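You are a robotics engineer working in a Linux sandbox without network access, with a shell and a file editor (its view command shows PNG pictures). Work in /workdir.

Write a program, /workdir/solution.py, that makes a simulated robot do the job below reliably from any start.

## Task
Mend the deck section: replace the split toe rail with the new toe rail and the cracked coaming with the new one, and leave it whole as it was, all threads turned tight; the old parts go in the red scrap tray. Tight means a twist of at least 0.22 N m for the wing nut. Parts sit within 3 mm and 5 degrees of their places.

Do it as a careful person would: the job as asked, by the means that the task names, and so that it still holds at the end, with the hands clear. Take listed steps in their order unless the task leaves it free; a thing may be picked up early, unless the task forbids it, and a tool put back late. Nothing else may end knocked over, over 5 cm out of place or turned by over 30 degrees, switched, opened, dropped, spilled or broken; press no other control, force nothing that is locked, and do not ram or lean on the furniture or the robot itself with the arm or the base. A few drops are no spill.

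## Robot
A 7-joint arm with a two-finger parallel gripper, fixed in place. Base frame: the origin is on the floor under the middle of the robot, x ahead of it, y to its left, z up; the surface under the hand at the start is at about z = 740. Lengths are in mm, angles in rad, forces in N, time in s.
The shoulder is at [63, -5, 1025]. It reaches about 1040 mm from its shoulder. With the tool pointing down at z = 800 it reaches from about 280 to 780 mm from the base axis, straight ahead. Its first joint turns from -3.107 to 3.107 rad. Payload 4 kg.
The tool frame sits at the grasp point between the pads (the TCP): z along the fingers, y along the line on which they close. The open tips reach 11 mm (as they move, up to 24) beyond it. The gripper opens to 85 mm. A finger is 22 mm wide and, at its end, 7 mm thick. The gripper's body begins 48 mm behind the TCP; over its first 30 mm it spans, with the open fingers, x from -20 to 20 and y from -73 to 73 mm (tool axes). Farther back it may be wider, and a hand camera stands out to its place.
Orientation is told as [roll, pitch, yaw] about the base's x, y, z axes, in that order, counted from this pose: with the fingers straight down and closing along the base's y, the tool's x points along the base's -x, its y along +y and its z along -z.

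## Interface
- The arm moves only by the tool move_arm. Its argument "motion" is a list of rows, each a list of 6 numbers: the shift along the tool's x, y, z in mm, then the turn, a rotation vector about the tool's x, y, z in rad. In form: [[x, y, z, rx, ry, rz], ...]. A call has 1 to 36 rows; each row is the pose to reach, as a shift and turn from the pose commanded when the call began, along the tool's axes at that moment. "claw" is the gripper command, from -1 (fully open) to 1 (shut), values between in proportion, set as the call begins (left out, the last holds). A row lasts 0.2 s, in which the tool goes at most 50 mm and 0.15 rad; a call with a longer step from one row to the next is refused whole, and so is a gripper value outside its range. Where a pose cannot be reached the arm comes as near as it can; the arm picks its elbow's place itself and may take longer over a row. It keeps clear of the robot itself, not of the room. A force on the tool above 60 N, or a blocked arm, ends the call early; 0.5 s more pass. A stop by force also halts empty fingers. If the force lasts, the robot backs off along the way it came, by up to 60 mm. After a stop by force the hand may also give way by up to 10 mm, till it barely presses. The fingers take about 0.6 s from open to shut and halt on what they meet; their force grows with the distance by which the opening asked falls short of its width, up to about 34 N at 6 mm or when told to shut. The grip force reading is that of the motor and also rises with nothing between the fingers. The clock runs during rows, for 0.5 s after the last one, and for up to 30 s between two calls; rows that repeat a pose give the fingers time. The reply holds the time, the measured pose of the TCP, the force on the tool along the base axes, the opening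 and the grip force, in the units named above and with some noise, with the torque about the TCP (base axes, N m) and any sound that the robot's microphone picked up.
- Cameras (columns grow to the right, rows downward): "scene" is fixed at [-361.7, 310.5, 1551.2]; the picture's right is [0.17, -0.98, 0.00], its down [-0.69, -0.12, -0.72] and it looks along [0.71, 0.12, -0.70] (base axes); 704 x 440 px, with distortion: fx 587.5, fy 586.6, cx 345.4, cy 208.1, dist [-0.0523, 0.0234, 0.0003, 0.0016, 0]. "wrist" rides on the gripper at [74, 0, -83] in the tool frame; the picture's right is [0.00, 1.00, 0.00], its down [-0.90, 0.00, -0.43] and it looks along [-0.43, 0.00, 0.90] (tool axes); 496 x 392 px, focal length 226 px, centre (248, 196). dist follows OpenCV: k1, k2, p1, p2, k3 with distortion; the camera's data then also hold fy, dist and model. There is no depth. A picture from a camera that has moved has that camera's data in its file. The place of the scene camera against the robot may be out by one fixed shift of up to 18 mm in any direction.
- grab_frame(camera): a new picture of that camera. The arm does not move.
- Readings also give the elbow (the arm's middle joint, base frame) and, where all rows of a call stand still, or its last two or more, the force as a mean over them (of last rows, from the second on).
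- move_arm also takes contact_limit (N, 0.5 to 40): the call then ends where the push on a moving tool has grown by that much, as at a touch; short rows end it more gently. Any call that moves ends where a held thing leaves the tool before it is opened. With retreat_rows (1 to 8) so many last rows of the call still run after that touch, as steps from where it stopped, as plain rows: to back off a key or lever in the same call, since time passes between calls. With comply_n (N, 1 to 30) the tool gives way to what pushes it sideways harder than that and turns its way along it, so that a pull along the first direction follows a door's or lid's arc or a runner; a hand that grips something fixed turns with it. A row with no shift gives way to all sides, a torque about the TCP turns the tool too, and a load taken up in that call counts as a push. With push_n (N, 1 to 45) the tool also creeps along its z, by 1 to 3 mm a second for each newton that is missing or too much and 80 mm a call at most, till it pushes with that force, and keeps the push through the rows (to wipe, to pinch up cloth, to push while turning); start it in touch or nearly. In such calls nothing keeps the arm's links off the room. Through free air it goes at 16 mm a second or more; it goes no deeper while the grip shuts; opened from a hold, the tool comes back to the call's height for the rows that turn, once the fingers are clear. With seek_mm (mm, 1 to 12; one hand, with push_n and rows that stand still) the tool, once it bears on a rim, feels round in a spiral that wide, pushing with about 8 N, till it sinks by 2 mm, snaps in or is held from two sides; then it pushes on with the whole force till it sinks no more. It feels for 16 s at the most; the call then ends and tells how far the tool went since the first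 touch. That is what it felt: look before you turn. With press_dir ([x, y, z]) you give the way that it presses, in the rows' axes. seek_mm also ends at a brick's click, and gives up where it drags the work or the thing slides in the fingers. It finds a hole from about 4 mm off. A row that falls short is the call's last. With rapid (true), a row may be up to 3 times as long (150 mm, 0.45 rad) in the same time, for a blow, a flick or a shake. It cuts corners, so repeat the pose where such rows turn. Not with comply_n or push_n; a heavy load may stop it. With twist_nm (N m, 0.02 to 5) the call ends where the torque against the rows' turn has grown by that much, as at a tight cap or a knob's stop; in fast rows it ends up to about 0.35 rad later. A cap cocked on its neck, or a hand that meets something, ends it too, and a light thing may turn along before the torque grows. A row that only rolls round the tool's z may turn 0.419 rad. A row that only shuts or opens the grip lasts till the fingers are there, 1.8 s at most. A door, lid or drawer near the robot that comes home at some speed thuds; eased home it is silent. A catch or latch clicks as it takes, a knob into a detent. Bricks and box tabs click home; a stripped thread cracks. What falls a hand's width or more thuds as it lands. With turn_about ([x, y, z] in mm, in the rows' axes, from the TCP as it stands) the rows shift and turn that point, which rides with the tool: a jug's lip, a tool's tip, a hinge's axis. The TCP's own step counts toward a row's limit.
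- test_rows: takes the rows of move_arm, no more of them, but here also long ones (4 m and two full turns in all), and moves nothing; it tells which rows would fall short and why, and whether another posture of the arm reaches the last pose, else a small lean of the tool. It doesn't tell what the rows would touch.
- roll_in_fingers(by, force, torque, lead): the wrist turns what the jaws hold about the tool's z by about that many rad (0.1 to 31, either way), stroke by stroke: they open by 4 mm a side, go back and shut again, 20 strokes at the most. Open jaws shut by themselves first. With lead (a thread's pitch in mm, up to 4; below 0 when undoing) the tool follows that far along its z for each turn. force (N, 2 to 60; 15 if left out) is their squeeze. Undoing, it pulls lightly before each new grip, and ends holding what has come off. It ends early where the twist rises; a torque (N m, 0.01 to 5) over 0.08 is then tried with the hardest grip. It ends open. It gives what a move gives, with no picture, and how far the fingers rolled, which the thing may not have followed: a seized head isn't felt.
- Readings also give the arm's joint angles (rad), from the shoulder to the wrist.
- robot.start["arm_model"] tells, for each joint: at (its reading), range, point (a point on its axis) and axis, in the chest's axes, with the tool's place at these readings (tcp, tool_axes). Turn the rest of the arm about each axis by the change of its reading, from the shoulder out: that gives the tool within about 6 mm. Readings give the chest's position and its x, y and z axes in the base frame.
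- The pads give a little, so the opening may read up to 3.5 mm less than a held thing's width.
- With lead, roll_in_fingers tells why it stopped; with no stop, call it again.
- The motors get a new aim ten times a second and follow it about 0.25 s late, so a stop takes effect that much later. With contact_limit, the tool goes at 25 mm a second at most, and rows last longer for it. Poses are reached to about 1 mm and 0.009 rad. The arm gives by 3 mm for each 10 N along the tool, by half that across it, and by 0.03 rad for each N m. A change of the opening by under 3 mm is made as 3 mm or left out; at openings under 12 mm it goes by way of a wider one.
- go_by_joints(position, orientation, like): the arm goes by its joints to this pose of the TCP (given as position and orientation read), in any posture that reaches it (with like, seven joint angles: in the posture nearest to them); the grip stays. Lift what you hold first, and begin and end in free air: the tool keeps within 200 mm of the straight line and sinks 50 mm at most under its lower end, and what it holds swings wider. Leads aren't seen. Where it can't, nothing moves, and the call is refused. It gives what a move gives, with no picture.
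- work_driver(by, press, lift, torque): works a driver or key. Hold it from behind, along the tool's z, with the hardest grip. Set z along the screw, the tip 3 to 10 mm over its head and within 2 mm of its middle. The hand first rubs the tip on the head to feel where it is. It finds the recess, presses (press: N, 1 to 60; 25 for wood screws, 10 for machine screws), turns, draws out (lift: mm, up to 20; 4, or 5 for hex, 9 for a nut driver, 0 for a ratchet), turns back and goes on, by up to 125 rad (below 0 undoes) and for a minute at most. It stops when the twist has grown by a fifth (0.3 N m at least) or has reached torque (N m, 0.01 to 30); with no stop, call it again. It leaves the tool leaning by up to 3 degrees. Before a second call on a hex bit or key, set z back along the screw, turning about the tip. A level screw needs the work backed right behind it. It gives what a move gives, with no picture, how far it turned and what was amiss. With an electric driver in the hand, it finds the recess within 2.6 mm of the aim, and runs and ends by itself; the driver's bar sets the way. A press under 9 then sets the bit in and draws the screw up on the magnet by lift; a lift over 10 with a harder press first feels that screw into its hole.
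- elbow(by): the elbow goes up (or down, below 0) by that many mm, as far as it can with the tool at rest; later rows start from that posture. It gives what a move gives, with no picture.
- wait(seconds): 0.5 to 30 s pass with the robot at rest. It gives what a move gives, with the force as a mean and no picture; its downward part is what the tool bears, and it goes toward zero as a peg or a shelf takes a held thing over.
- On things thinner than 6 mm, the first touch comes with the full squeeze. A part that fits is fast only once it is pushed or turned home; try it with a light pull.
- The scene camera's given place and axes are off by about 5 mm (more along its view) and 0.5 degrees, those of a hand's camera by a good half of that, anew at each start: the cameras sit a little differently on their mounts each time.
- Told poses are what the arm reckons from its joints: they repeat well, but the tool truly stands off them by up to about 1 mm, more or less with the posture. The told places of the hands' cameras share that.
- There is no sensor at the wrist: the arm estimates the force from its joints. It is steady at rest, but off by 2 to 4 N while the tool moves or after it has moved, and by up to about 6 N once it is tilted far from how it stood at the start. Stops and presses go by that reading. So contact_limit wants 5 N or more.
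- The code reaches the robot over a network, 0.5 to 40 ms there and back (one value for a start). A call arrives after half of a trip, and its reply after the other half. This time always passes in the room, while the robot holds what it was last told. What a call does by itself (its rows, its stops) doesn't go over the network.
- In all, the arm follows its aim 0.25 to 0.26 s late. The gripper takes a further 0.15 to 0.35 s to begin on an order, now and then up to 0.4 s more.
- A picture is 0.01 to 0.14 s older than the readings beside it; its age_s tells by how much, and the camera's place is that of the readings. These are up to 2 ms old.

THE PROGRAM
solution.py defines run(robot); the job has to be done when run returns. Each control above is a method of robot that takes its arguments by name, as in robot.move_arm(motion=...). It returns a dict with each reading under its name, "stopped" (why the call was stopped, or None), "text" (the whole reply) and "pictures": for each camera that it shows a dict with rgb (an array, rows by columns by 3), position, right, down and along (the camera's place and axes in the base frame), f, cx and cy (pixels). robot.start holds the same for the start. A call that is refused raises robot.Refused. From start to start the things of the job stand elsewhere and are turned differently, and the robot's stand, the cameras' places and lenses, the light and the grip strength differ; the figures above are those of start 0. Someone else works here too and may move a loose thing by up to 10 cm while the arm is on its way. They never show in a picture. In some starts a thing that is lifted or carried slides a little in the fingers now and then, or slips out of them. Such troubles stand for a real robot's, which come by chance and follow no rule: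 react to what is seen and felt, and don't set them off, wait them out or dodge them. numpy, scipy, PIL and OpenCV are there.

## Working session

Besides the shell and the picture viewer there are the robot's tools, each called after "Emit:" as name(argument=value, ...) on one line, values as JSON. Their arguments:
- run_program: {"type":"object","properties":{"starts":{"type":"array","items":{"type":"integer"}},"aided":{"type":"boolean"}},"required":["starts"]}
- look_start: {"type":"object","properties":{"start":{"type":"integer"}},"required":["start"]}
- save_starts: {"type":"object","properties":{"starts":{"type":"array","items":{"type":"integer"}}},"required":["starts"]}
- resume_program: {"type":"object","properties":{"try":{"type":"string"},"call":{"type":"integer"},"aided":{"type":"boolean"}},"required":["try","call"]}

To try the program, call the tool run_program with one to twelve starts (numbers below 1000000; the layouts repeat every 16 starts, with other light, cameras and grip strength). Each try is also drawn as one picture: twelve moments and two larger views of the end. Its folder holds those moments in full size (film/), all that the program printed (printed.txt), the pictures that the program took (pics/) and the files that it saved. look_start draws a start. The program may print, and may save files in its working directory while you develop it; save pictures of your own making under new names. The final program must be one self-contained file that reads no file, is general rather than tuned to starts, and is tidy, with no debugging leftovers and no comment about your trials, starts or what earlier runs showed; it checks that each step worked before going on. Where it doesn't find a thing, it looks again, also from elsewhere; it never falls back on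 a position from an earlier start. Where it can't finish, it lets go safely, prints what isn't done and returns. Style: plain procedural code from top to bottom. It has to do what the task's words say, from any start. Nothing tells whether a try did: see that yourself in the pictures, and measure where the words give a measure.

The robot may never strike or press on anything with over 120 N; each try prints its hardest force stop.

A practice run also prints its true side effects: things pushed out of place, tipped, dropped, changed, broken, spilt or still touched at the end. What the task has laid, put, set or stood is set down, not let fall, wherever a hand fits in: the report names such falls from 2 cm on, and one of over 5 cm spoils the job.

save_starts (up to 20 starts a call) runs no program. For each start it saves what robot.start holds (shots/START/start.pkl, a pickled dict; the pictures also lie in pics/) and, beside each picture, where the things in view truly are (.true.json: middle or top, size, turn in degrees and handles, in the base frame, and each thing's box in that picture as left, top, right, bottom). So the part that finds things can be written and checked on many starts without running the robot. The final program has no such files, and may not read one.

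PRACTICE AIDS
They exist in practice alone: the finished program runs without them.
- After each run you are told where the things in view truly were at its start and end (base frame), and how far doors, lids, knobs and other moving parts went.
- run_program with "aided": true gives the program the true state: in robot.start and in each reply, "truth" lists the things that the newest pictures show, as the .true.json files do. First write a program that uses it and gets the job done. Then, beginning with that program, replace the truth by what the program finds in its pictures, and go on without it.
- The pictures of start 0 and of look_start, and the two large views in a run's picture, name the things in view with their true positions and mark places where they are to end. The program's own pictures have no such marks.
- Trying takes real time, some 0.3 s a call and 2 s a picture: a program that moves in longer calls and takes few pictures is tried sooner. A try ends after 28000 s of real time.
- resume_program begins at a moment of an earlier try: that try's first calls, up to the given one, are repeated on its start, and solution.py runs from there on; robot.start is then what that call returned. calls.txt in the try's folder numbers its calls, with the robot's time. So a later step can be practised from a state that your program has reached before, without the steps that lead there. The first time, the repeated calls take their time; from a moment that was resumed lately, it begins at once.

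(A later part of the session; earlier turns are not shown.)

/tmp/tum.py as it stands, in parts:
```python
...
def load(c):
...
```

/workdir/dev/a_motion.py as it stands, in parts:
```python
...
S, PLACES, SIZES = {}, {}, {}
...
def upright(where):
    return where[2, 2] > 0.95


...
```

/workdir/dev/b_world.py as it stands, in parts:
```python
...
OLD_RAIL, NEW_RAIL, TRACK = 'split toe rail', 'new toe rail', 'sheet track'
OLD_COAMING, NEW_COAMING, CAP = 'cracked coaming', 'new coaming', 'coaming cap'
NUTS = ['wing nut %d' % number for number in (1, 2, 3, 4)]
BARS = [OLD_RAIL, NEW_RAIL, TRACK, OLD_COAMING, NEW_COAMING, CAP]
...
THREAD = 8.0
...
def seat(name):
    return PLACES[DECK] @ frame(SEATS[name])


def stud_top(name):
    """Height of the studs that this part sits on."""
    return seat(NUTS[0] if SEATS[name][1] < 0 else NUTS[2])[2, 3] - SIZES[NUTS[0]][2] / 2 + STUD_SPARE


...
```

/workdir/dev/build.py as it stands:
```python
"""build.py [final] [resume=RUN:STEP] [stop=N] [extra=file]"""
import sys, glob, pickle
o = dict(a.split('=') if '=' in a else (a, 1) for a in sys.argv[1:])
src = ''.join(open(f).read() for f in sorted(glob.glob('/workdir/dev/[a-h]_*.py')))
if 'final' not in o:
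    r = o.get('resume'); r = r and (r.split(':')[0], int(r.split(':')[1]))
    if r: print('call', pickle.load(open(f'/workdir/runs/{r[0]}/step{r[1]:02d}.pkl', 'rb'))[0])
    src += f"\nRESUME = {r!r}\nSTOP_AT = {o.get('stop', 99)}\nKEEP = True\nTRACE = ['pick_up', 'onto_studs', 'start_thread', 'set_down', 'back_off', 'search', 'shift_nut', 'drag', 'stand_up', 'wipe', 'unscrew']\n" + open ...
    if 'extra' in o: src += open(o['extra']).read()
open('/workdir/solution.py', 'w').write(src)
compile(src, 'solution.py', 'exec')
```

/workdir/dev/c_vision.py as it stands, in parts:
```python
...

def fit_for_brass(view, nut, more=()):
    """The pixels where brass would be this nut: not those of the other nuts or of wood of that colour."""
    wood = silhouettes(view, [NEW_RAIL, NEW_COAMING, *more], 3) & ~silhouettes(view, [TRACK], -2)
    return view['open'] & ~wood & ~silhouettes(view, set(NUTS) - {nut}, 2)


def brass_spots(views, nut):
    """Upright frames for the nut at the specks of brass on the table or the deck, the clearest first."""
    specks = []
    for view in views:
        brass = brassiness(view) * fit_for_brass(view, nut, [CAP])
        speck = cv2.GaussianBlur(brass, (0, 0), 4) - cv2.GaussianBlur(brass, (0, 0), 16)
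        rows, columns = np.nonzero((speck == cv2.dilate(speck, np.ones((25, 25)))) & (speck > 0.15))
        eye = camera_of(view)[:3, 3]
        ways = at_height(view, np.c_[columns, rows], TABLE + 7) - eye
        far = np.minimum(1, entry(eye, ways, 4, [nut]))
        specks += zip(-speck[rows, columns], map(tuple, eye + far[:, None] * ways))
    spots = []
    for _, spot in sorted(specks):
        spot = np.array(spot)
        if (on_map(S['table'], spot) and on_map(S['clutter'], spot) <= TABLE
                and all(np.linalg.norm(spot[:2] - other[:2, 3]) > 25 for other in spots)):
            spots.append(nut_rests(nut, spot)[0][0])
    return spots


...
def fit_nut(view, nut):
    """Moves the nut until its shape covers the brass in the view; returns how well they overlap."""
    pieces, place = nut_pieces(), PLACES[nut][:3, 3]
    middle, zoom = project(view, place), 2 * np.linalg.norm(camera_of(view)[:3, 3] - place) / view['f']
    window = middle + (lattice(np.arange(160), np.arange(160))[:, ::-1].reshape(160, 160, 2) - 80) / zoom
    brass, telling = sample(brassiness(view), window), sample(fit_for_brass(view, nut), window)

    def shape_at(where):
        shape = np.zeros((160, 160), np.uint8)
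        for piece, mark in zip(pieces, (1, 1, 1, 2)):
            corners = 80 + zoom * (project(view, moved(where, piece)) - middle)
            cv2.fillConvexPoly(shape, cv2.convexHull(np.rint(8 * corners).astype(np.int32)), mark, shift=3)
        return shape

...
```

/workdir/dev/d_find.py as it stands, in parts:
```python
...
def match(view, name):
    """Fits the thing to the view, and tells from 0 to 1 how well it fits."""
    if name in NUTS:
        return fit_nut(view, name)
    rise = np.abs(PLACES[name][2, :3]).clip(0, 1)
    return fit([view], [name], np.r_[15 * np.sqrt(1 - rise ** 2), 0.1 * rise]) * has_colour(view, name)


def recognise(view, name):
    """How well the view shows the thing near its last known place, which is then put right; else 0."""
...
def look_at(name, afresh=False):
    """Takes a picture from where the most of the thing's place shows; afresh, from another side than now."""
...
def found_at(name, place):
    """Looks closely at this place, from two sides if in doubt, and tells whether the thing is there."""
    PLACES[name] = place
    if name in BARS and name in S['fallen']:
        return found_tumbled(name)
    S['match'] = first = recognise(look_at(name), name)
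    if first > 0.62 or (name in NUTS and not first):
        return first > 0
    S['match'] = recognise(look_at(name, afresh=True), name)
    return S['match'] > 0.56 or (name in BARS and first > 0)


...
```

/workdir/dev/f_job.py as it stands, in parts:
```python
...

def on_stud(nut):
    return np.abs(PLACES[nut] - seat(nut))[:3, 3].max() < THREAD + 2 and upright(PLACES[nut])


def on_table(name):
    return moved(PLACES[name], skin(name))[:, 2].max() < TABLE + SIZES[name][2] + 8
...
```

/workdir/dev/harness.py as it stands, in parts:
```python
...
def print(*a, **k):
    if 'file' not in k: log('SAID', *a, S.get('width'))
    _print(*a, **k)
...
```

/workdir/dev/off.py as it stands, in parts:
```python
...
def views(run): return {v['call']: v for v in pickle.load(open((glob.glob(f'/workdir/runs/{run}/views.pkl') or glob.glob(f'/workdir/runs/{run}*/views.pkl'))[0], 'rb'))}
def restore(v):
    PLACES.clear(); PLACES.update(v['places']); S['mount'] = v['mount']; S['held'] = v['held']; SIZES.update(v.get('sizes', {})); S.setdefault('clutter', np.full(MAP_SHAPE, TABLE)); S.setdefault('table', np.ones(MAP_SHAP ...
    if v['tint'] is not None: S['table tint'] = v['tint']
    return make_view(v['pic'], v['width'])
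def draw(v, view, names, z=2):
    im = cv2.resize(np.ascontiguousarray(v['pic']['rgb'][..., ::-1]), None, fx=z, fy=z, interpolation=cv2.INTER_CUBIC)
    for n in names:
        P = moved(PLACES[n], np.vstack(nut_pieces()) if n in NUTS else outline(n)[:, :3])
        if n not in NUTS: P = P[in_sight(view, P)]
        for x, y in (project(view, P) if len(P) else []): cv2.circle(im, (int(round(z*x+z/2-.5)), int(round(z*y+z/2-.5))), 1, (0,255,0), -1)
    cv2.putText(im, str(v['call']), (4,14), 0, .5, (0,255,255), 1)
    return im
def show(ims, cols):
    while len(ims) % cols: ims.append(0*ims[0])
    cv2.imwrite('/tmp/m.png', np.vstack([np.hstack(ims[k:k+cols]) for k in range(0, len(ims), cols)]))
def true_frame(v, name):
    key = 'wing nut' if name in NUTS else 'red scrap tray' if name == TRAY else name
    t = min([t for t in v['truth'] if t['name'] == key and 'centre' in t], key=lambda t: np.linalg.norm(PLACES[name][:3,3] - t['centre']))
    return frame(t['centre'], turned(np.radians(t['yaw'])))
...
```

View /tmp/m.png

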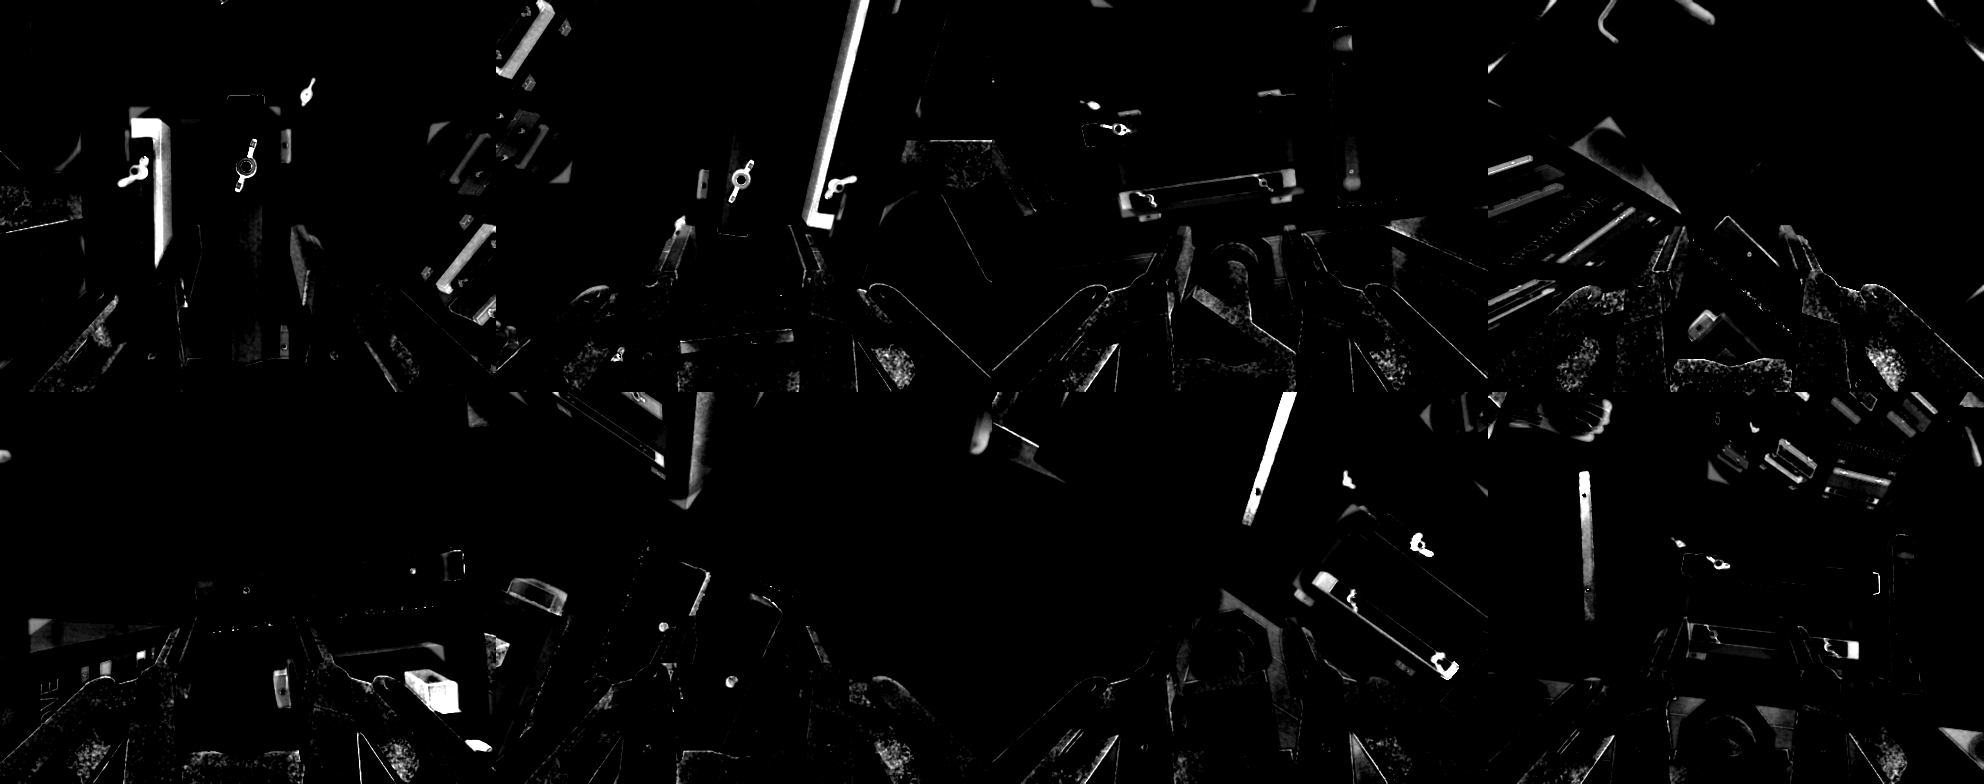

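```bash
cd /workdir && python - <<'E'
def edit(p,*pairs):
    s=open(p).read()
    for a,b in pairs:
        assert s.count(a)==1,(a,s.count(a)); s=s.replace(a,b)
    open(p,'w').write(s)
edit('dev/c_vision.py',("def fit_for_brass(view, nut, more=()):","def fit_for_brass(view, nut):"),("[NEW_RAIL, NEW_COAMING, *more]","[NEW_RAIL, NEW_COAMING]"),("fit_for_brass(view, nut, [CAP])","fit_for_brass(view, nut)"))
edit('dev/d_find.py',("""    S['match'] = first = recognise(look_at(name), name)
    if first > 0.62 or (name in NUTS and not first):
        return first > 0
    S['match'] = recognise(look_at(name, afresh=True), name)
    return S['match'] > 0.56 or (name in BARS and first > 0)
""","""    S['match'] = recognise(look_at(name), name)
    if S['match'] < 0.62:
        S['match'] = recognise(look_at(name, afresh=True), name) or S['match']
    return S['match'] > 0.56
"""),("""    \"\"\"Fits the thing to the view, and tells from 0 to 1 how well it fits.\"\"\"
    if name in NUTS:
        return fit_nut(view, name)
""","""    \"\"\"Fits the thing to the view, and tells from 0 to 1 how well it fits; on a stud little else looks like a nut.\"\"\"
    if name in NUTS:
        return fit_nut(view, name) + 0.12 * on_stud(name)
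"""))
edit('dev/f_job.py',("""def on_stud(nut):
    return np.abs(PLACES[nut] - seat(nut))[:3, 3].max() < THREAD + 2 and upright(PLACES[nut])


""",""))
edit('dev/b_world.py',("""def stud_top(name):""","""def on_stud(nut):
    return np.abs(PLACES[nut] - seat(nut))[:3, 3].max() < THREAD + 2 and upright(PLACES[nut])


def stud_top(name):"""))
E
python dev/build.py; cat /tmp/g.sh
```

```text
for d in /workdir/runs/$1*; do echo "## $d"; grep -h "tumbled\|SAID\|stand_up\|> drag\|> wipe\|fell short\|> search\|CRASH\|Error\|shift_nut" $d/log.txt | sed 's/  */ /g; s/NOTE tumbled//; s/SAID Trouble: //; s/ up 1.00//; s/^ *\([0-9]*\) [0-9]* /\1 /' | cut -c1-130 | tail -n +${3:-1} | head -${2:-20}; done
```

Emit:
run_program(starts=[71,72,73,74,75,76,77,78,79,80,81,82], aided=true)

```text
start 71: the program ran to its end; ended at 1493 s after 816 calls; force stops 0; side effects: none; picture: runs/049_start71/film.png
truly, at the start (base frame, mm): new toe rail middle [358.0, 515.0, 759.0], turned 23.0 degrees; sheet track middle [472.0, 260.0, 825.0], turned -45.0 degrees; new coaming middle [208.0, 603.0, 782.0], turned -156.0 degrees; coaming cap middle [549.0, 337.0, 872.0], turned -45.0 degrees; wing nut middle [401.0, 330.0, 840.0], turned -45.0 degrees; wing nut middle [542.0, 189.0, 840.0], turned -45.0 degrees; wing nut middle [479.0, 408.0, 888.0], turned -45.0 degrees; wing nut middle [620.0, 267.0, 888.0], turned -45.0 degrees; split toe rail middle [472.0, 260.0, 801.0], turned -45.0 degrees; cracked coaming middle [549.0, 337.0, 824.0], turned -45.0 degrees; red scrap tray top [760.0, 103.0, 744.0], turned -45.0 degrees
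truly, at the end (base frame, mm): new toe rail middle [471.0, 260.0, 801.0], turned -45.0 degrees; sheet track middle [471.0, 260.0, 825.0], turned -45.0 degrees; new coaming middle [549.0, 338.0, 824.0], turned 135.0 degrees; coaming cap middle [549.0, 338.0, 872.0], turned -45.0 degrees; wing nut middle [401.0, 330.0, 840.0], turned 88.0 degrees; wing nut middle [542.0, 189.0, 840.0], turned -85.0 degrees; wing nut middle [479.0, 408.0, 888.0], turned 94.0 degrees; wing nut middle [620.0, 267.0, 888.0], turned -91.0 degrees; split toe rail middle [735.0, 128.0, 763.0], turned 45.0 degrees; cracked coaming middle [786.0, 78.0, 786.0], turned 45.0 degrees; red scrap tray top [760.0, 103.0, 744.0], turned -45.0 degrees
The deck section is mended.

start 72: the program ran to its end; ended at 1516 s after 819 calls; force stops 0; side effects: none; picture: runs/049_start72/film.png
truly, at the start (base frame, mm): new toe rail middle [325.0, 671.0, 759.0], turned 38.0 degrees; sheet track middle [366.0, 366.0, 825.0], turned -45.0 degrees; new coaming middle [218.0, 755.0, 782.0], turned 23.0 degrees; coaming cap middle [443.0, 443.0, 872.0], turned -45.0 degrees; wing nut middle [295.0, 436.0, 840.0], turned -45.0 degrees; wing nut middle [436.0, 295.0, 840.0], turned -45.0 degrees; wing nut middle [373.0, 514.0, 888.0], turned -45.0 degrees; wing nut middle [514.0, 373.0, 888.0], turned -45.0 degrees; split toe rail middle [366.0, 366.0, 801.0], turned -45.0 degrees; cracked coaming middle [443.0, 443.0, 824.0], turned -45.0 degrees; red scrap tray top [654.0, 209.0, 744.0], turned -45.0 degrees
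truly, at the end (base frame, mm): new toe rail middle [366.0, 366.0, 801.0], turned -45.0 degrees; sheet track middle [366.0, 365.0, 825.0], turned -45.0 degrees; new coaming middle [443.0, 444.0, 824.0], turned -45.0 degrees; coaming cap middle [444.0, 443.0, 872.0], turned -45.0 degrees; wing nut middle [295.0, 436.0, 840.0], turned 93.0 degrees; wing nut middle [436.0, 295.0, 840.0], turned 91.0 degrees; wing nut middle [373.0, 514.0, 888.0], turned 91.0 degrees; wing nut middle [514.0, 373.0, 888.0], turned 97.0 degrees; split toe rail middle [629.0, 234.0, 763.0], turned -135.0 degrees; cracked coaming middle [680.0, 183.0, 786.0], turned -135.0 degrees; red scrap tray top [654.0, 209.0, 744.0], turned -45.0 degrees; red scrap tray middle [654.0, 209.0, 757.0], turned -45.0 degrees
The deck section is mended.

start 73: the program ran to its end; ended at 1541 s after 821 calls; force stops 0; side effects: none; picture: runs/049_start73/film.png
truly, at the start (base frame, mm): new toe rail middle [406.0, 532.0, 759.0], turned 44.0 degrees; sheet track middle [507.0, 295.0, 825.0], turned -45.0 degrees; new coaming middle [350.0, 617.0, 782.0], turned -135.0 degrees; coaming cap middle [585.0, 373.0, 872.0], turned -45.0 degrees; wing nut middle [436.0, 366.0, 840.0], turned -45.0 degrees; wing nut middle [578.0, 224.0, 840.0], turned -45.0 degrees; wing nut middle [514.0, 443.0, 888.0], turned -45.0 degrees; wing nut middle [655.0, 302.0, 888.0], turned -45.0 degrees; split toe rail middle [507.0, 295.0, 801.0], turned -45.0 degrees; cracked coaming middle [585.0, 373.0, 824.0], turned -45.0 degrees; red scrap tray top [795.0, 138.0, 744.0], turned -45.0 degrees
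truly, at the end (base frame, mm): new toe rail middle [507.0, 296.0, 801.0], turned -45.0 degrees; sheet track middle [507.0, 295.0, 825.0], turned -45.0 degrees; new coaming middle [585.0, 373.0, 824.0], turned 135.0 degrees; coaming cap middle [584.0, 373.0, 872.0], turned -45.0 degrees; wing nut middle [436.0, 366.0, 840.0], turned 86.0 degrees; wing nut middle [578.0, 224.0, 840.0], turned 97.0 degrees; wing nut middle [514.0, 443.0, 888.0], turned 91.0 degrees; wing nut middle [655.0, 302.0, 888.0], turned 98.0 degrees; split toe rail middle [771.0, 164.0, 763.0], turned 45.0 degrees; cracked coaming middle [822.0, 112.0, 786.0], turned 46.0 degrees; red scrap tray top [796.0, 138.0, 744.0], turned -45.0 degrees
The deck section is mended.

start 74: the program ran to its end; ended at 1568 s after 855 calls; force stops 0; side effects: none; picture: runs/049_start74/film.png
truly, at the start (base frame, mm): new toe rail middle [200.0, 607.0, 759.0], turned 55.0 degrees; sheet track middle [330.0, 401.0, 825.0], turned -45.0 degrees; new coaming middle [175.0, 765.0, 782.0], turned 54.0 degrees; coaming cap middle [408.0, 479.0, 872.0], turned -45.0 degrees; wing nut middle [260.0, 472.0, 840.0], turned -45.0 degrees; wing nut middle [401.0, 330.0, 840.0], turned -45.0 degrees; wing nut middle [337.0, 549.0, 888.0], turned -45.0 degrees; wing nut middle [479.0, 408.0, 888.0], turned -45.0 degrees; split toe rail middle [330.0, 401.0, 801.0], turned -45.0 degrees; cracked coaming middle [408.0, 479.0, 824.0], turned -45.0 degrees; red scrap tray top [619.0, 244.0, 744.0], turned -45.0 degrees
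truly, at the end (base frame, mm): new toe rail middle [331.0, 401.0, 801.0], turned 135.0 degrees; sheet track middle [331.0, 401.0, 825.0], turned -45.0 degrees; new coaming middle [408.0, 478.0, 824.0], turned 135.0 degrees; coaming cap middle [409.0, 478.0, 872.0], turned -45.0 degrees; wing nut middle [260.0, 472.0, 840.0], turned 81.0 degrees; wing nut middle [401.0, 330.0, 840.0], turned -91.0 degrees; wing nut middle [337.0, 549.0, 888.0], turned 89.0 degrees; wing nut middle [479.0, 408.0, 888.0], turned -88.0 degrees; split toe rail middle [593.0, 270.0, 763.0], turned -135.0 degrees; cracked coaming middle [644.0, 220.0, 786.0], turned -135.0 degrees; red scrap tray top [619.0, 244.0, 744.0], turned -45.0 degrees; red scrap tray middle [619.0, 244.0, 757.0], turned -45.0 degrees
Trouble: the wing nut 1 is not where it seemed to be.
The deck section is mended.

start 75: the program ran to its end; ended at 594 s after 346 calls; force stops 0; side effects: none; picture: runs/049_start75/film.png
truly, at the start (base frame, mm): new toe rail middle [371.0, 610.0, 759.0], turned 37.0 degrees; sheet track middle [436.0, 366.0, 825.0], turned -45.0 degrees; new coaming middle [221.0, 778.0, 782.0], turned -72.0 degrees; coaming cap middle [514.0, 443.0, 872.0], turned -45.0 degrees; wing nut middle [366.0, 436.0, 840.0], turned -45.0 degrees; wing nut middle [507.0, 295.0, 840.0], turned -45.0 degrees; wing nut middle [443.0, 514.0, 888.0], turned -45.0 degrees; wing nut middle [585.0, 373.0, 888.0], turned -45.0 degrees; split toe rail middle [436.0, 366.0, 801.0], turned -45.0 degrees; cracked coaming middle [514.0, 443.0, 824.0], turned -45.0 degrees; red scrap tray top [725.0, 209.0, 744.0], turned -45.0 degrees
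truly, at the end (base frame, mm): new toe rail middle [371.0, 610.0, 759.0], turned 37.0 degrees; sheet track middle [374.0, 303.0, 745.0], turned -45.0 degrees; new coaming middle [221.0, 778.0, 782.0], turned -72.0 degrees; coaming cap middle [514.0, 443.0, 872.0], turned -45.0 degrees; wing nut middle [232.0, 470.0, 751.0], turned 112.0 degrees; wing nut middle [748.0, 55.0, 751.0], turned 112.0 degrees; wing nut middle [443.0, 514.0, 888.0], turned -45.0 degrees; wing nut middle [585.0, 373.0, 888.0], turned -45.0 degrees; split toe rail middle [699.0, 235.0, 763.0], turned -135.0 degrees; cracked coaming middle [514.0, 443.0, 824.0], turned -45.0 degrees; red scrap tray top [725.0, 209.0, 744.0], turned -45.0 degrees
Trouble: the fingers struck something at the new toe rail.
Trouble: the fingers struck something at the new toe rail.
Trouble: the fingers struck something at the new toe rail.
Trouble: the fingers struck something at the new toe rail.
Trouble: the fingers struck something at the new toe rail.
Trouble: the fingers struck something at the new toe rail.
Not done: fit the new toe rail.
Not done: put the sheet track back.
Not done: screw the wing nut 1 on tight.
Not done: screw the wing nut 2 on tight.
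Not done: take off the wing nut 3.
Not done: take off the wing nut 4.
Not done: take off the coaming cap.
Not done: put the cracked coaming in the tray.
Not done: fit the new coaming.
Not done: put the coaming cap back.
Not done: screw the wing nut 3 on tight.
Not done: screw the wing nut 4 on tight.
Not done: see that the split toe rail is in the tray.
Not done: see that the cracked coaming is in the tray.

start 76: the program ran to its end; ended at 1550 s after 858 calls; force stops 0; side effects: none; picture: runs/049_start76/film.png
truly, at the start (base frame, mm): new toe rail middle [373.0, 539.0, 759.0], turned 50.0 degrees; sheet track middle [401.0, 260.0, 825.0], turned -45.0 degrees; new coaming middle [231.0, 674.0, 782.0], turned -174.0 degrees; coaming cap middle [479.0, 337.0, 872.0], turned -45.0 degrees; wing nut middle [330.0, 330.0, 840.0], turned -45.0 degrees; wing nut middle [472.0, 189.0, 840.0], turned -45.0 degrees; wing nut middle [408.0, 408.0, 888.0], turned -45.0 degrees; wing nut middle [549.0, 267.0, 888.0], turned -45.0 degrees; split toe rail middle [401.0, 260.0, 801.0], turned -45.0 degrees; cracked coaming middle [479.0, 337.0, 824.0], turned -45.0 degrees; red scrap tray top [689.0, 103.0, 744.0], turned -45.0 degrees
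truly, at the end (base frame, mm): new toe rail middle [401.0, 260.0, 801.0], turned -45.0 degrees; sheet track middle [400.0, 260.0, 825.0], turned -45.0 degrees; new coaming middle [478.0, 338.0, 824.0], turned 135.0 degrees; coaming cap middle [479.0, 337.0, 872.0], turned -45.0 degrees; wing nut middle [330.0, 330.0, 840.0], turned -87.0 degrees; wing nut middle [472.0, 189.0, 840.0], turned -87.0 degrees; wing nut middle [408.0, 408.0, 888.0], turned 87.0 degrees; wing nut middle [549.0, 267.0, 888.0], turned -87.0 degrees; split toe rail middle [664.0, 128.0, 763.0], turned 45.0 degrees; cracked coaming middle [715.0, 77.0, 786.0], turned -135.0 degrees; red scrap tray top [689.0, 103.0, 744.0], turned -45.0 degrees
Trouble: the wing nut 2 slipped out of the fingers.
The deck section is mended.

start 77: the program ran to its end; ended at 1524 s after 819 calls; force stops 0; side effects: none; picture: runs/049_start77/film.png
truly, at the start (base frame, mm): new toe rail middle [336.0, 603.0, 759.0], turned -136.0 degrees; sheet track middle [401.0, 330.0, 825.0], turned -45.0 degrees; new coaming middle [246.0, 697.0, 782.0], turned 61.0 degrees; coaming cap middle [479.0, 408.0, 872.0], turned -45.0 degrees; wing nut middle [330.0, 401.0, 840.0], turned -45.0 degrees; wing nut middle [472.0, 260.0, 840.0], turned -45.0 degrees; wing nut middle [408.0, 479.0, 888.0], turned -45.0 degrees; wing nut middle [549.0, 337.0, 888.0], turned -45.0 degrees; split toe rail middle [401.0, 330.0, 801.0], turned -45.0 degrees; cracked coaming middle [479.0, 408.0, 824.0], turned -45.0 degrees; red scrap tray top [689.0, 173.0, 744.0], turned -45.0 degrees
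truly, at the end (base frame, mm): new toe rail middle [401.0, 331.0, 801.0], turned 135.0 degrees; sheet track middle [400.0, 331.0, 825.0], turned -45.0 degrees; new coaming middle [479.0, 407.0, 824.0], turned 135.0 degrees; coaming cap middle [478.0, 408.0, 872.0], turned -45.0 degrees; wing nut middle [330.0, 401.0, 840.0], turned 82.0 degrees; wing nut middle [472.0, 260.0, 840.0], turned 83.0 degrees; wing nut middle [408.0, 479.0, 888.0], turned 89.0 degrees; wing nut middle [549.0, 337.0, 888.0], turned 99.0 degrees; split toe rail middle [663.0, 199.0, 763.0], turned -135.0 degrees; cracked coaming middle [715.0, 149.0, 786.0], turned -135.0 degrees; red scrap tray top [689.0, 173.0, 744.0], turned -45.0 degrees
The deck section is mended.

start 78: the program ran to its end; ended at 1514 s after 814 calls; force stops 0; side effects: none; picture: runs/049_start78/film.png
truly, at the start (base frame, mm): new toe rail middle [368.0, 573.0, 759.0], turned 55.0 degrees; sheet track middle [472.0, 260.0, 825.0], turned -45.0 degrees; new coaming middle [248.0, 620.0, 782.0], turned 41.0 degrees; coaming cap middle [549.0, 337.0, 872.0], turned -45.0 degrees; wing nut middle [401.0, 330.0, 840.0], turned -45.0 degrees; wing nut middle [542.0, 189.0, 840.0], turned -45.0 degrees; wing nut middle [479.0, 408.0, 888.0], turned -45.0 degrees; wing nut middle [620.0, 267.0, 888.0], turned -45.0 degrees; split toe rail middle [472.0, 260.0, 801.0], turned -45.0 degrees; cracked coaming middle [549.0, 337.0, 824.0], turned -45.0 degrees; red scrap tray top [760.0, 103.0, 744.0], turned -45.0 degrees
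truly, at the end (base frame, mm): new toe rail middle [472.0, 259.0, 801.0], turned 135.0 degrees; sheet track middle [471.0, 260.0, 825.0], turned -45.0 degrees; new coaming middle [549.0, 337.0, 824.0], turned -45.0 degrees; coaming cap middle [550.0, 338.0, 872.0], turned -45.0 degrees; wing nut middle [401.0, 330.0, 840.0], turned 92.0 degrees; wing nut middle [542.0, 189.0, 840.0], turned 95.0 degrees; wing nut middle [479.0, 408.0, 888.0], turned 94.0 degrees; wing nut middle [620.0, 267.0, 888.0], turned 95.0 degrees; split toe rail middle [735.0, 128.0, 763.0], turned 45.0 degrees; cracked coaming middle [785.0, 79.0, 786.0], turned 45.0 degrees; red scrap tray top [760.0, 103.0, 744.0], turned -45.0 degrees
The deck section is mended.

start 79: the program ran to its end; ended at 1552 s after 836 calls; force stops 0; side effects: none; picture: runs/049_start79/film.png
truly, at the start (base frame, mm): new toe rail middle [636.0, 208.0, 759.0], turned 2.0 degrees; sheet track middle [567.0, 0.0, 825.0], turned -90.0 degrees; new coaming middle [634.0, 377.0, 782.0], turned -18.0 degrees; coaming cap middle [677.0, 0.0, 872.0], turned -90.0 degrees; wing nut middle [567.0, 100.0, 840.0], turned -90.0 degrees; wing nut middle [567.0, -100.0, 840.0], turned -90.0 degrees; wing nut middle [677.0, 100.0, 888.0], turned -90.0 degrees; wing nut middle [677.0, -100.0, 888.0], turned -90.0 degrees; split toe rail middle [567.0, 0.0, 801.0], turned -90.0 degrees; cracked coaming middle [677.0, 0.0, 824.0], turned -90.0 degrees; red scrap tray top [660.0, -315.0, 744.0], turned -90.0 degrees
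truly, at the end (base frame, mm): new toe rail middle [568.0, 0.0, 801.0], turned -90.0 degrees; sheet track middle [568.0, 0.0, 825.0], turned -90.0 degrees; new coaming middle [678.0, 0.0, 824.0], turned -90.0 degrees; coaming cap middle [677.0, 0.0, 872.0], turned -90.0 degrees; wing nut middle [567.0, 100.0, 840.0], turned 43.0 degrees; wing nut middle [567.0, -100.0, 840.0], turned 48.0 degrees; wing nut middle [677.0, 100.0, 888.0], turned 42.0 degrees; split toe rail middle [658.0, -265.0, 763.0], turned -180.0 degrees; cracked coaming middle [661.0, -347.0, 786.0], turned -180.0 degrees
The deck section is mended.

start 80: the program ran to its end; ended at 1489 s after 819 calls; force stops 0; side effects: none; picture: runs/049_start80/film.png
truly, at the start (base frame, mm): new toe rail middle [205.0, 627.0, 759.0], turned 49.0 degrees; sheet track middle [295.0, 366.0, 825.0], turned -45.0 degrees; new coaming middle [156.0, 725.0, 782.0], turned 32.0 degrees; coaming cap middle [373.0, 443.0, 872.0], turned -45.0 degrees; wing nut middle [224.0, 436.0, 840.0], turned -45.0 degrees; wing nut middle [366.0, 295.0, 840.0], turned -45.0 degrees; wing nut middle [302.0, 514.0, 888.0], turned -45.0 degrees; wing nut middle [443.0, 373.0, 888.0], turned -45.0 degrees; split toe rail middle [295.0, 366.0, 801.0], turned -45.0 degrees; cracked coaming middle [373.0, 443.0, 824.0], turned -45.0 degrees; red scrap tray top [583.0, 209.0, 744.0], turned -45.0 degrees; red scrap tray middle [583.0, 209.0, 757.0], turned -45.0 degrees
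truly, at the end (base frame, mm): new toe rail middle [295.0, 365.0, 801.0], turned 135.0 degrees; sheet track middle [296.0, 365.0, 825.0], turned -45.0 degrees; new coaming middle [373.0, 443.0, 824.0], turned -45.0 degrees; coaming cap middle [373.0, 443.0, 872.0], turned -45.0 degrees; wing nut middle [224.0, 436.0, 840.0], turned 81.0 degrees; wing nut middle [366.0, 295.0, 840.0], turned 95.0 degrees; wing nut middle [302.0, 514.0, 888.0], turned 90.0 degrees; wing nut middle [443.0, 373.0, 888.0], turned 85.0 degrees; split toe rail middle [557.0, 234.0, 763.0], turned -135.0 degrees; cracked coaming middle [608.0, 184.0, 786.0], turned -135.0 degrees; red scrap tray top [583.0, 209.0, 744.0], turned -45.0 degrees; red scrap tray middle [583.0, 209.0, 757.0], turned -45.0 degrees
The deck section is mended.

start 81: the program ran to its end; ended at 1534 s after 845 calls; force stops 0; side effects: none; picture: runs/049_start81/film.png
truly, at the start (base frame, mm): new toe rail middle [271.0, 483.0, 759.0], turned 47.0 degrees; sheet track middle [401.0, 260.0, 825.0], turned -45.0 degrees; new coaming middle [276.0, 670.0, 782.0], turned 67.0 degrees; coaming cap middle [479.0, 337.0, 872.0], turned -45.0 degrees; wing nut middle [330.0, 330.0, 840.0], turned -45.0 degrees; wing nut middle [472.0, 189.0, 840.0], turned -45.0 degrees; wing nut middle [408.0, 408.0, 888.0], turned -45.0 degrees; wing nut middle [549.0, 267.0, 888.0], turned -45.0 degrees; split toe rail middle [401.0, 260.0, 801.0], turned -45.0 degrees; cracked coaming middle [479.0, 337.0, 824.0], turned -45.0 degrees; red scrap tray top [689.0, 103.0, 744.0], turned -45.0 degrees
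truly, at the end (base frame, mm): new toe rail middle [401.0, 260.0, 801.0], turned -45.0 degrees; sheet track middle [401.0, 260.0, 825.0], turned -45.0 degrees; new coaming middle [479.0, 337.0, 824.0], turned 135.0 degrees; coaming cap middle [480.0, 337.0, 872.0], turned -45.0 degrees; wing nut middle [330.0, 330.0, 840.0], turned 85.0 degrees; wing nut middle [472.0, 189.0, 840.0], turned -87.0 degrees; wing nut middle [408.0, 408.0, 888.0], turned -91.0 degrees; wing nut middle [549.0, 267.0, 888.0], turned -87.0 degrees; split toe rail middle [665.0, 130.0, 763.0], turned 46.0 degrees; cracked coaming middle [715.0, 78.0, 786.0], turned -135.0 degrees; red scrap tray top [689.0, 103.0, 744.0], turned -45.0 degrees
Trouble: the wing nut 3 slipped out of the fingers.
The deck section is mended.

start 82: the program ran to its end; ended at 1504 s after 816 calls; force stops 0; side effects: none; picture: runs/049_start82/film.png
truly, at the start (base frame, mm): new toe rail middle [270.0, 567.0, 759.0], turned -160.0 degrees; sheet track middle [401.0, 330.0, 825.0], turned -45.0 degrees; new coaming middle [159.0, 674.0, 782.0], turned 36.0 degrees; coaming cap middle [479.0, 408.0, 872.0], turned -45.0 degrees; wing nut middle [330.0, 401.0, 840.0], turned -45.0 degrees; wing nut middle [472.0, 260.0, 840.0], turned -45.0 degrees; wing nut middle [408.0, 479.0, 888.0], turned -45.0 degrees; wing nut middle [549.0, 337.0, 888.0], turned -45.0 degrees; split toe rail middle [401.0, 330.0, 801.0], turned -45.0 degrees; cracked coaming middle [479.0, 408.0, 824.0], turned -45.0 degrees; red scrap tray top [689.0, 173.0, 744.0], turned -45.0 degrees
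truly, at the end (base frame, mm): new toe rail middle [401.0, 331.0, 801.0], turned 135.0 degrees; sheet track middle [401.0, 331.0, 825.0], turned -45.0 degrees; new coaming middle [478.0, 409.0, 824.0], turned -45.0 degrees; coaming cap middle [479.0, 409.0, 872.0], turned -45.0 degrees; wing nut middle [330.0, 401.0, 840.0], turned 82.0 degrees; wing nut middle [472.0, 260.0, 840.0], turned 98.0 degrees; wing nut middle [408.0, 479.0, 888.0], turned 74.0 degrees; wing nut middle [549.0, 337.0, 888.0], turned 97.0 degrees; split toe rail middle [665.0, 200.0, 763.0], turned -135.0 degrees; cracked coaming middle [715.0, 148.0, 786.0], turned -135.0 degrees; red scrap tray top [689.0, 173.0, 744.0], turned -45.0 degrees
The deck section is mended.
```

```bash
cd /workdir && awk '/STEP 4/,0' runs/049_start75/log.txt | cut -c1-230 | head -30; python - <<'E'
import pickle
for r in pickle.load(open('/workdir/runs/049_start75/arm.pkl','rb')):
    if 215<=r[0]<=262 and r[1]!='grab_frame': print(r[0],r[1][:5],round(r[2]),r[3],r[4],r[5],r[7],r[8])
E
```

```text
 229    407  === STEP 4 fit_bar new toe rail
 232    412  fit new toe rail q 1.00 at [-219.8   69.7   -2. ] yaw 82 up 1.00 err [-0.   0.9  0. ] -0.2 tilt 0 
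 232    412  plan_grasp new toe rail shift [35.  0. 16.] lean 0.00 open 41.0 twist -0.4 -1.5 endlean 0.00 
 232    412  > pick_up new toe rail
 236    416   fit new toe rail q 1.00 at [-219.5   69.2   -2. ] yaw 82 up 1.00 err [-0.5  0.5  0. ] -0.1 tilt 0 
 238    419  SAID Trouble: the fingers struck something at the new toe rail. 41.8
 238    419  > back_off None
 253    439  NOTE tumbled new toe rail 4 Q 1.08 side False at [-219.8   69.4   -2. ] yaw 82 up 1.00 err [-0.3  0.8  0. ] -0.1 tilt 0 4s
 253    439  plan_grasp new toe rail shift [35.  0. 16.] lean 0.00 open 41.0 twist -0.4 -1.5 endlean 0.00 
 253    439  > pick_up new toe rail
 257    450   fit new toe rail q 1.00 at [-219.5   69.4   -2. ] yaw 82 up 1.00 err [-0.3  0.6  0. ] -0.1 tilt 0 
 259    453  SAID Trouble: the fingers struck something at the new toe rail. 40.7
 259    453  > back_off None
 274    473  NOTE tumbled new toe rail 4 Q 1.10 side False at [-220.    69.5   -2. ] yaw 82 up 1.00 err [-0.3  1.   0. ] -0.1 tilt 0 4s
 274    473  plan_grasp new toe rail shift [35.  0. 16.] lean 0.00 open 41.0 twist -0.4 -1.5 endlean 0.00 
 274    473  > pick_up new toe rail
 278    484   fit new toe rail q 1.00 at [-219.7   69.4   -2. ] yaw 82 up 1.00 err [-0.3  0.7  0. ] -0.2 tilt 0 
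 280    487  SAID Trouble: the fingers struck something at the new toe rail. 40.7
 280    487  > back_off None
 295    507  NOTE tumbled new toe rail 4 Q 1.09 side False at [-220.1   69.3   -2. ] yaw -98 up 1.00 err [ 0.5 -1.   0. ] -0.1 tilt 0 4s
 295    507  plan_grasp new toe rail shift [35.  0. 16.] lean 0.00 open 41.0 twist -0.4 -1.5 endlean 0.00 
 295    507  > pick_up new toe rail
 299    518   fit new toe rail q 1.00 at [-219.4   69.3   -2. ] yaw 82 up 1.00 err [-0.4  0.4  0. ] -0.1 tilt 0 
 301    521  SAID Trouble: the fingers struck something at the new toe rail. 41.0
 301    521  > back_off None
 316    540  NOTE tumbled new toe rail 4 Q 1.09 side False at [-220.    69.6   -2. ] yaw 82 up 1.00 err [-0.2  1.   0. ] -0.1 tilt 0 4s
 316    540  plan_grasp new toe rail shift [35.  0. 16.] lean 0.00 open 41.0 twist -0.4 -1.5 endlean 0.00 
 316    540  > pick_up new toe rail
 320    552   fit new toe rail q 1.00 at [-219.8   69.4   -2. ] yaw 82 up 1.00 err [-0.4  0.8  0. ] -0.1 tilt 0 
 322    554  SAID Trouble: the fingers struck something at the new toe rail. 41.8
216 move_ 394 [707.0, 241.0, 836.0] [0.003, 0.0, -2.362] [0.34, 1.134, -0.059, 0.621, 0.058, 1.386, 0.405] [0.7, 0.1, -1.7] 32.0
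217 move_ 395 [707.2, 241.0, 835.5] [0.003, 0.0, -2.37] [0.34, 1.134, -0.058, 0.625, 0.056, 1.382, 0.396] [0.6, 0.6, -2.3] 32.0
219 move_ 396 [707.2, 242.2, 824.9] [0.003, 0.002, -2.37] [0.342, 1.145, -0.058, 0.634, 0.058, 1.361, 0.394] [0.5, -0.1, -1.8] 32.0
220 move_ 397 [707.3, 242.1, 835.6] [0.003, 0.002, -2.361] [0.342, 1.136, -0.059, 0.618, 0.058, 1.386, 0.403] [1.0, -0.7, -1.6] 32.0
221 move_ 398 [707.3, 242.1, 835.5] [0.003, 0.0, -2.361] [0.342, 1.138, -0.059, 0.618, 0.058, 1.386, 0.403] [1.2, -0.8, -1.7] 32.0
223 move_ 398 [705.9, 242.1, 824.8] [0.002, 0.0, -2.354] [0.34, 1.141, -0.061, 0.644, 0.059, 1.356, 0.408] [0.4, -0.2, -2.7] 32.0
224 move_ 403 [706.5, 242.4, 779.6] [0.002, 0.0, -2.353] [0.34, 1.189, -0.061, 0.684, 0.061, 1.269, 0.407] [0.2, -0.8, -1.7] 32.0
225 move_ 404 [706.5, 242.4, 779.8] [0.002, 0.0, -2.353] [0.34, 1.189, -0.061, 0.686, 0.061, 1.269, 0.408] [0.9, -0.6, -0.6] 56.5
226 move_ 404 [706.0, 242.1, 818.9] [0.002, 0.0, -2.353] [0.34, 1.148, -0.063, 0.648, 0.059, 1.347, 0.41] [0.6, -1.2, -2.0] 56.5
227 move_ 406 [652.8, 188.0, 963.2] [-0.005, 0.403, -2.358] [0.052, 0.599, -0.241, 1.405, -0.106, 0.812, 0.616] [1.4, -0.5, 0.4] 56.5
228 move_ 407 [653.1, 188.2, 963.0] [-0.005, 0.401, -2.358] [0.052, 0.599, -0.239, 1.401, -0.106, 0.815, 0.616] [1.2, -0.3, 0.3] 56.5
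230 move_ 411 [318.8, 571.4, 958.7] [-0.002, 0.399, -2.497] [1.299, 0.599, 0.075, 1.393, 0.241, 0.831, -0.733] [1.0, -0.4, -0.5] 56.5
231 move_ 412 [319.1, 571.2, 958.9] [-0.002, 0.399, -2.497] [1.297, 0.599, 0.075, 1.393, 0.241, 0.829, -0.731] [0.7, -0.2, -0.5] 56.5
233 move_ 413 [319.1, 571.2, 959.0] [-0.002, 0.399, -2.497] [1.297, 0.599, 0.075, 1.393, 0.241, 0.831, -0.731] [0.9, -0.3, -0.5] 41.0
234 move_ 416 [398.2, 631.2, 817.7] [-0.002, 0.002, -2.498] [1.07, 1.271, -0.042, 0.37, 0.04, 1.497, -0.442] [0.9, 0.3, -0.5] 41.0
235 move_ 416 [398.1, 631.4, 818.0] [-0.002, 0.004, -2.498] [1.07, 1.271, -0.042, 0.372, 0.04, 1.496, -0.442] [0.2, 0.1, -0.3] 41.0
237 move_ 417 [398.6, 630.9, 812.5] [-0.002, 0.004, -2.498] [1.068, 1.271, -0.042, 0.391, 0.04, 1.477, -0.442] [1.5, -0.2, -0.8] 41.0
238 move_ 419 [398.2, 631.1, 798.4] [0.002, 0.005, -2.501] [1.072, 1.278, -0.038, 0.415, 0.042, 1.443, -0.449] [0.5, -0.6, 0.7] 41.8
239 move_ 420 [397.7, 631.4, 797.7] [-0.004, -0.003, -2.501] [1.068, 1.29, -0.044, 0.394, 0.037, 1.461, -0.445] [-0.7, 1.3, -0.5] 51.1
240 move_ 421 [397.3, 628.2, 847.7] [-0.002, -0.002, -2.501] [1.07, 1.246, -0.042, 0.332, 0.037, 1.564, -0.442] [0.2, -0.6, -0.6] 51.5
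241 move_ 422 [397.2, 628.3, 847.9] [-0.002, -0.002, -2.501] [1.07, 1.246, -0.042, 0.33, 0.037, 1.566, -0.442] [0.7, -0.9, -0.8] 85.3
242 move_ 426 [394.5, 548.3, 1012.0] [-0.003, -0.154, 1.939] [1.005, 0.791, 0.122, 0.791, -0.216, 1.482, -2.115] [0.7, -1.3, -0.9] 85.3
243 move_ 427 [394.5, 548.4, 1011.6] [-0.002, -0.152, 1.941] [1.005, 0.792, 0.12, 0.789, -0.215, 1.484, -2.114] [0.9, -1.1, -1.0] 85.3
245 move_ 430 [382.2, 542.3, 1011.3] [-0.002, -0.15, -2.838] [0.974, 1.035, -0.086, 0.29, -0.028, 1.93, -0.728] [-0.8, -0.8, 1.4] 85.3
246 move_ 431 [382.3, 542.3, 1011.1] [0.0, -0.15, -2.84] [0.974, 1.035, -0.084, 0.291, -0.028, 1.93, -0.73] [-0.7, -0.6, 1.5] 85.3
248 move_ 434 [309.0, 580.0, 1011.3] [-0.003, -0.152, -1.241] [1.192, 1.047, -0.14, 0.267, 0.223, 1.95, 0.7] [1.3, -0.3, 0.5] 85.3
249 move_ 435 [308.7, 579.9, 1010.8] [-0.004, -0.154, -1.243] [1.192, 1.049, -0.138, 0.267, 0.223, 1.95, 0.7] [1.3, -0.9, 0.7] 85.3
251 move_ 438 [305.6, 592.8, 1011.4] [-0.002, -0.15, 0.258] [1.11, 0.824, -0.368, 0.77, 0.403, 1.517, 2.033] [1.1, 0.3, -0.2] 85.3
252 move_ 439 [305.7, 592.8, 1011.1] [-0.002, -0.15, 0.257] [1.11, 0.826, -0.368, 0.77, 0.403, 1.517, 2.032] [1.0, 0.6, 0.0] 85.3
254 move_ 444 [305.7, 592.8, 1011.2] [-0.002, -0.15, 0.257] [1.11, 0.826, -0.368, 0.77, 0.403, 1.517, 2.032] [1.2, 0.6, -0.1] 40.7
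255 move_ 450 [398.2, 630.8, 818.6] [0.0, -0.002, -2.499] [1.066, 1.279, -0.065, 0.349, 0.061, 1.515, -0.447] [0.9, -1.5, 0.0] 40.7
256 move_ 450 [398.1, 631.0, 817.7] [0.0, -0.003, -2.498] [1.066, 1.281, -0.065, 0.351, 0.061, 1.513, -0.445] [1.5, -1.0, 0.4] 40.3
258 move_ 451 [398.2, 631.0, 811.7] [0.0, -0.003, -2.498] [1.066, 1.285, -0.065, 0.36, 0.061, 1.501, -0.447] [0.3, -0.2, -0.2] 40.3
259 move_ 453 [397.5, 631.3, 798.3] [0.005, 0.002, -2.499] [1.07, 1.288, -0.061, 0.396, 0.065, 1.459, -0.452] [-0.2, -0.6, 0.5] 40.7
260 move_ 454 [397.9, 631.8, 797.9] [0.003, 0.004, -2.499] [1.068, 1.288, -0.061, 0.396, 0.065, 1.456, -0.452] [-0.3, 2.2, 0.5] 50.4
261 move_ 455 [397.7, 628.4, 847.9] [0.005, 0.004, -2.499] [1.07, 1.248, -0.061, 0.328, 0.063, 1.566, -0.447] [-0.6, -0.2, -0.6] 50.8
262 move_ 456 [397.4, 628.3, 847.9] [0.005, 0.004, -2.499] [1.07, 1.248, -0.061, 0.33, 0.063, 1.564, -0.449] [0.3, -0.1, 1.2] 85.3
```

```bash
cd /workdir && python - <<'E'
exec(open('/workdir/dev/off.py').read())
V=views('049_start75'); ims=[]
for c in (232,236):
    v=V[c]; view=restore(v); PLACES[NEW_RAIL]=true_frame(v,NEW_RAIL)
    print(S['mount'], v['pic']['position'])
    ims+= [draw(v,view,[NEW_RAIL],2)]
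show(ims,2)
E
grep -a "fingers struck" runs/0[2-4]*/log.txt | cut -c1-140 | grep -v "049_start75" | head -30
```

```text
[-1.64 -5.53 -1.66 -0.    0.    0.  ] [ 347.7  593.1 1069.4]
[-1.64 -5.53 -1.66 -0.    0.    0.  ] [458.7 676.9 906. ]
runs/041_start58/log.txt: 368    652  SAID Trouble: the fingers struck something at the wing nut 2. 33.3
runs/041_start58/log.txt: 379    663  SAID Trouble: the fingers struck something at the wing nut 2. 33.3
```

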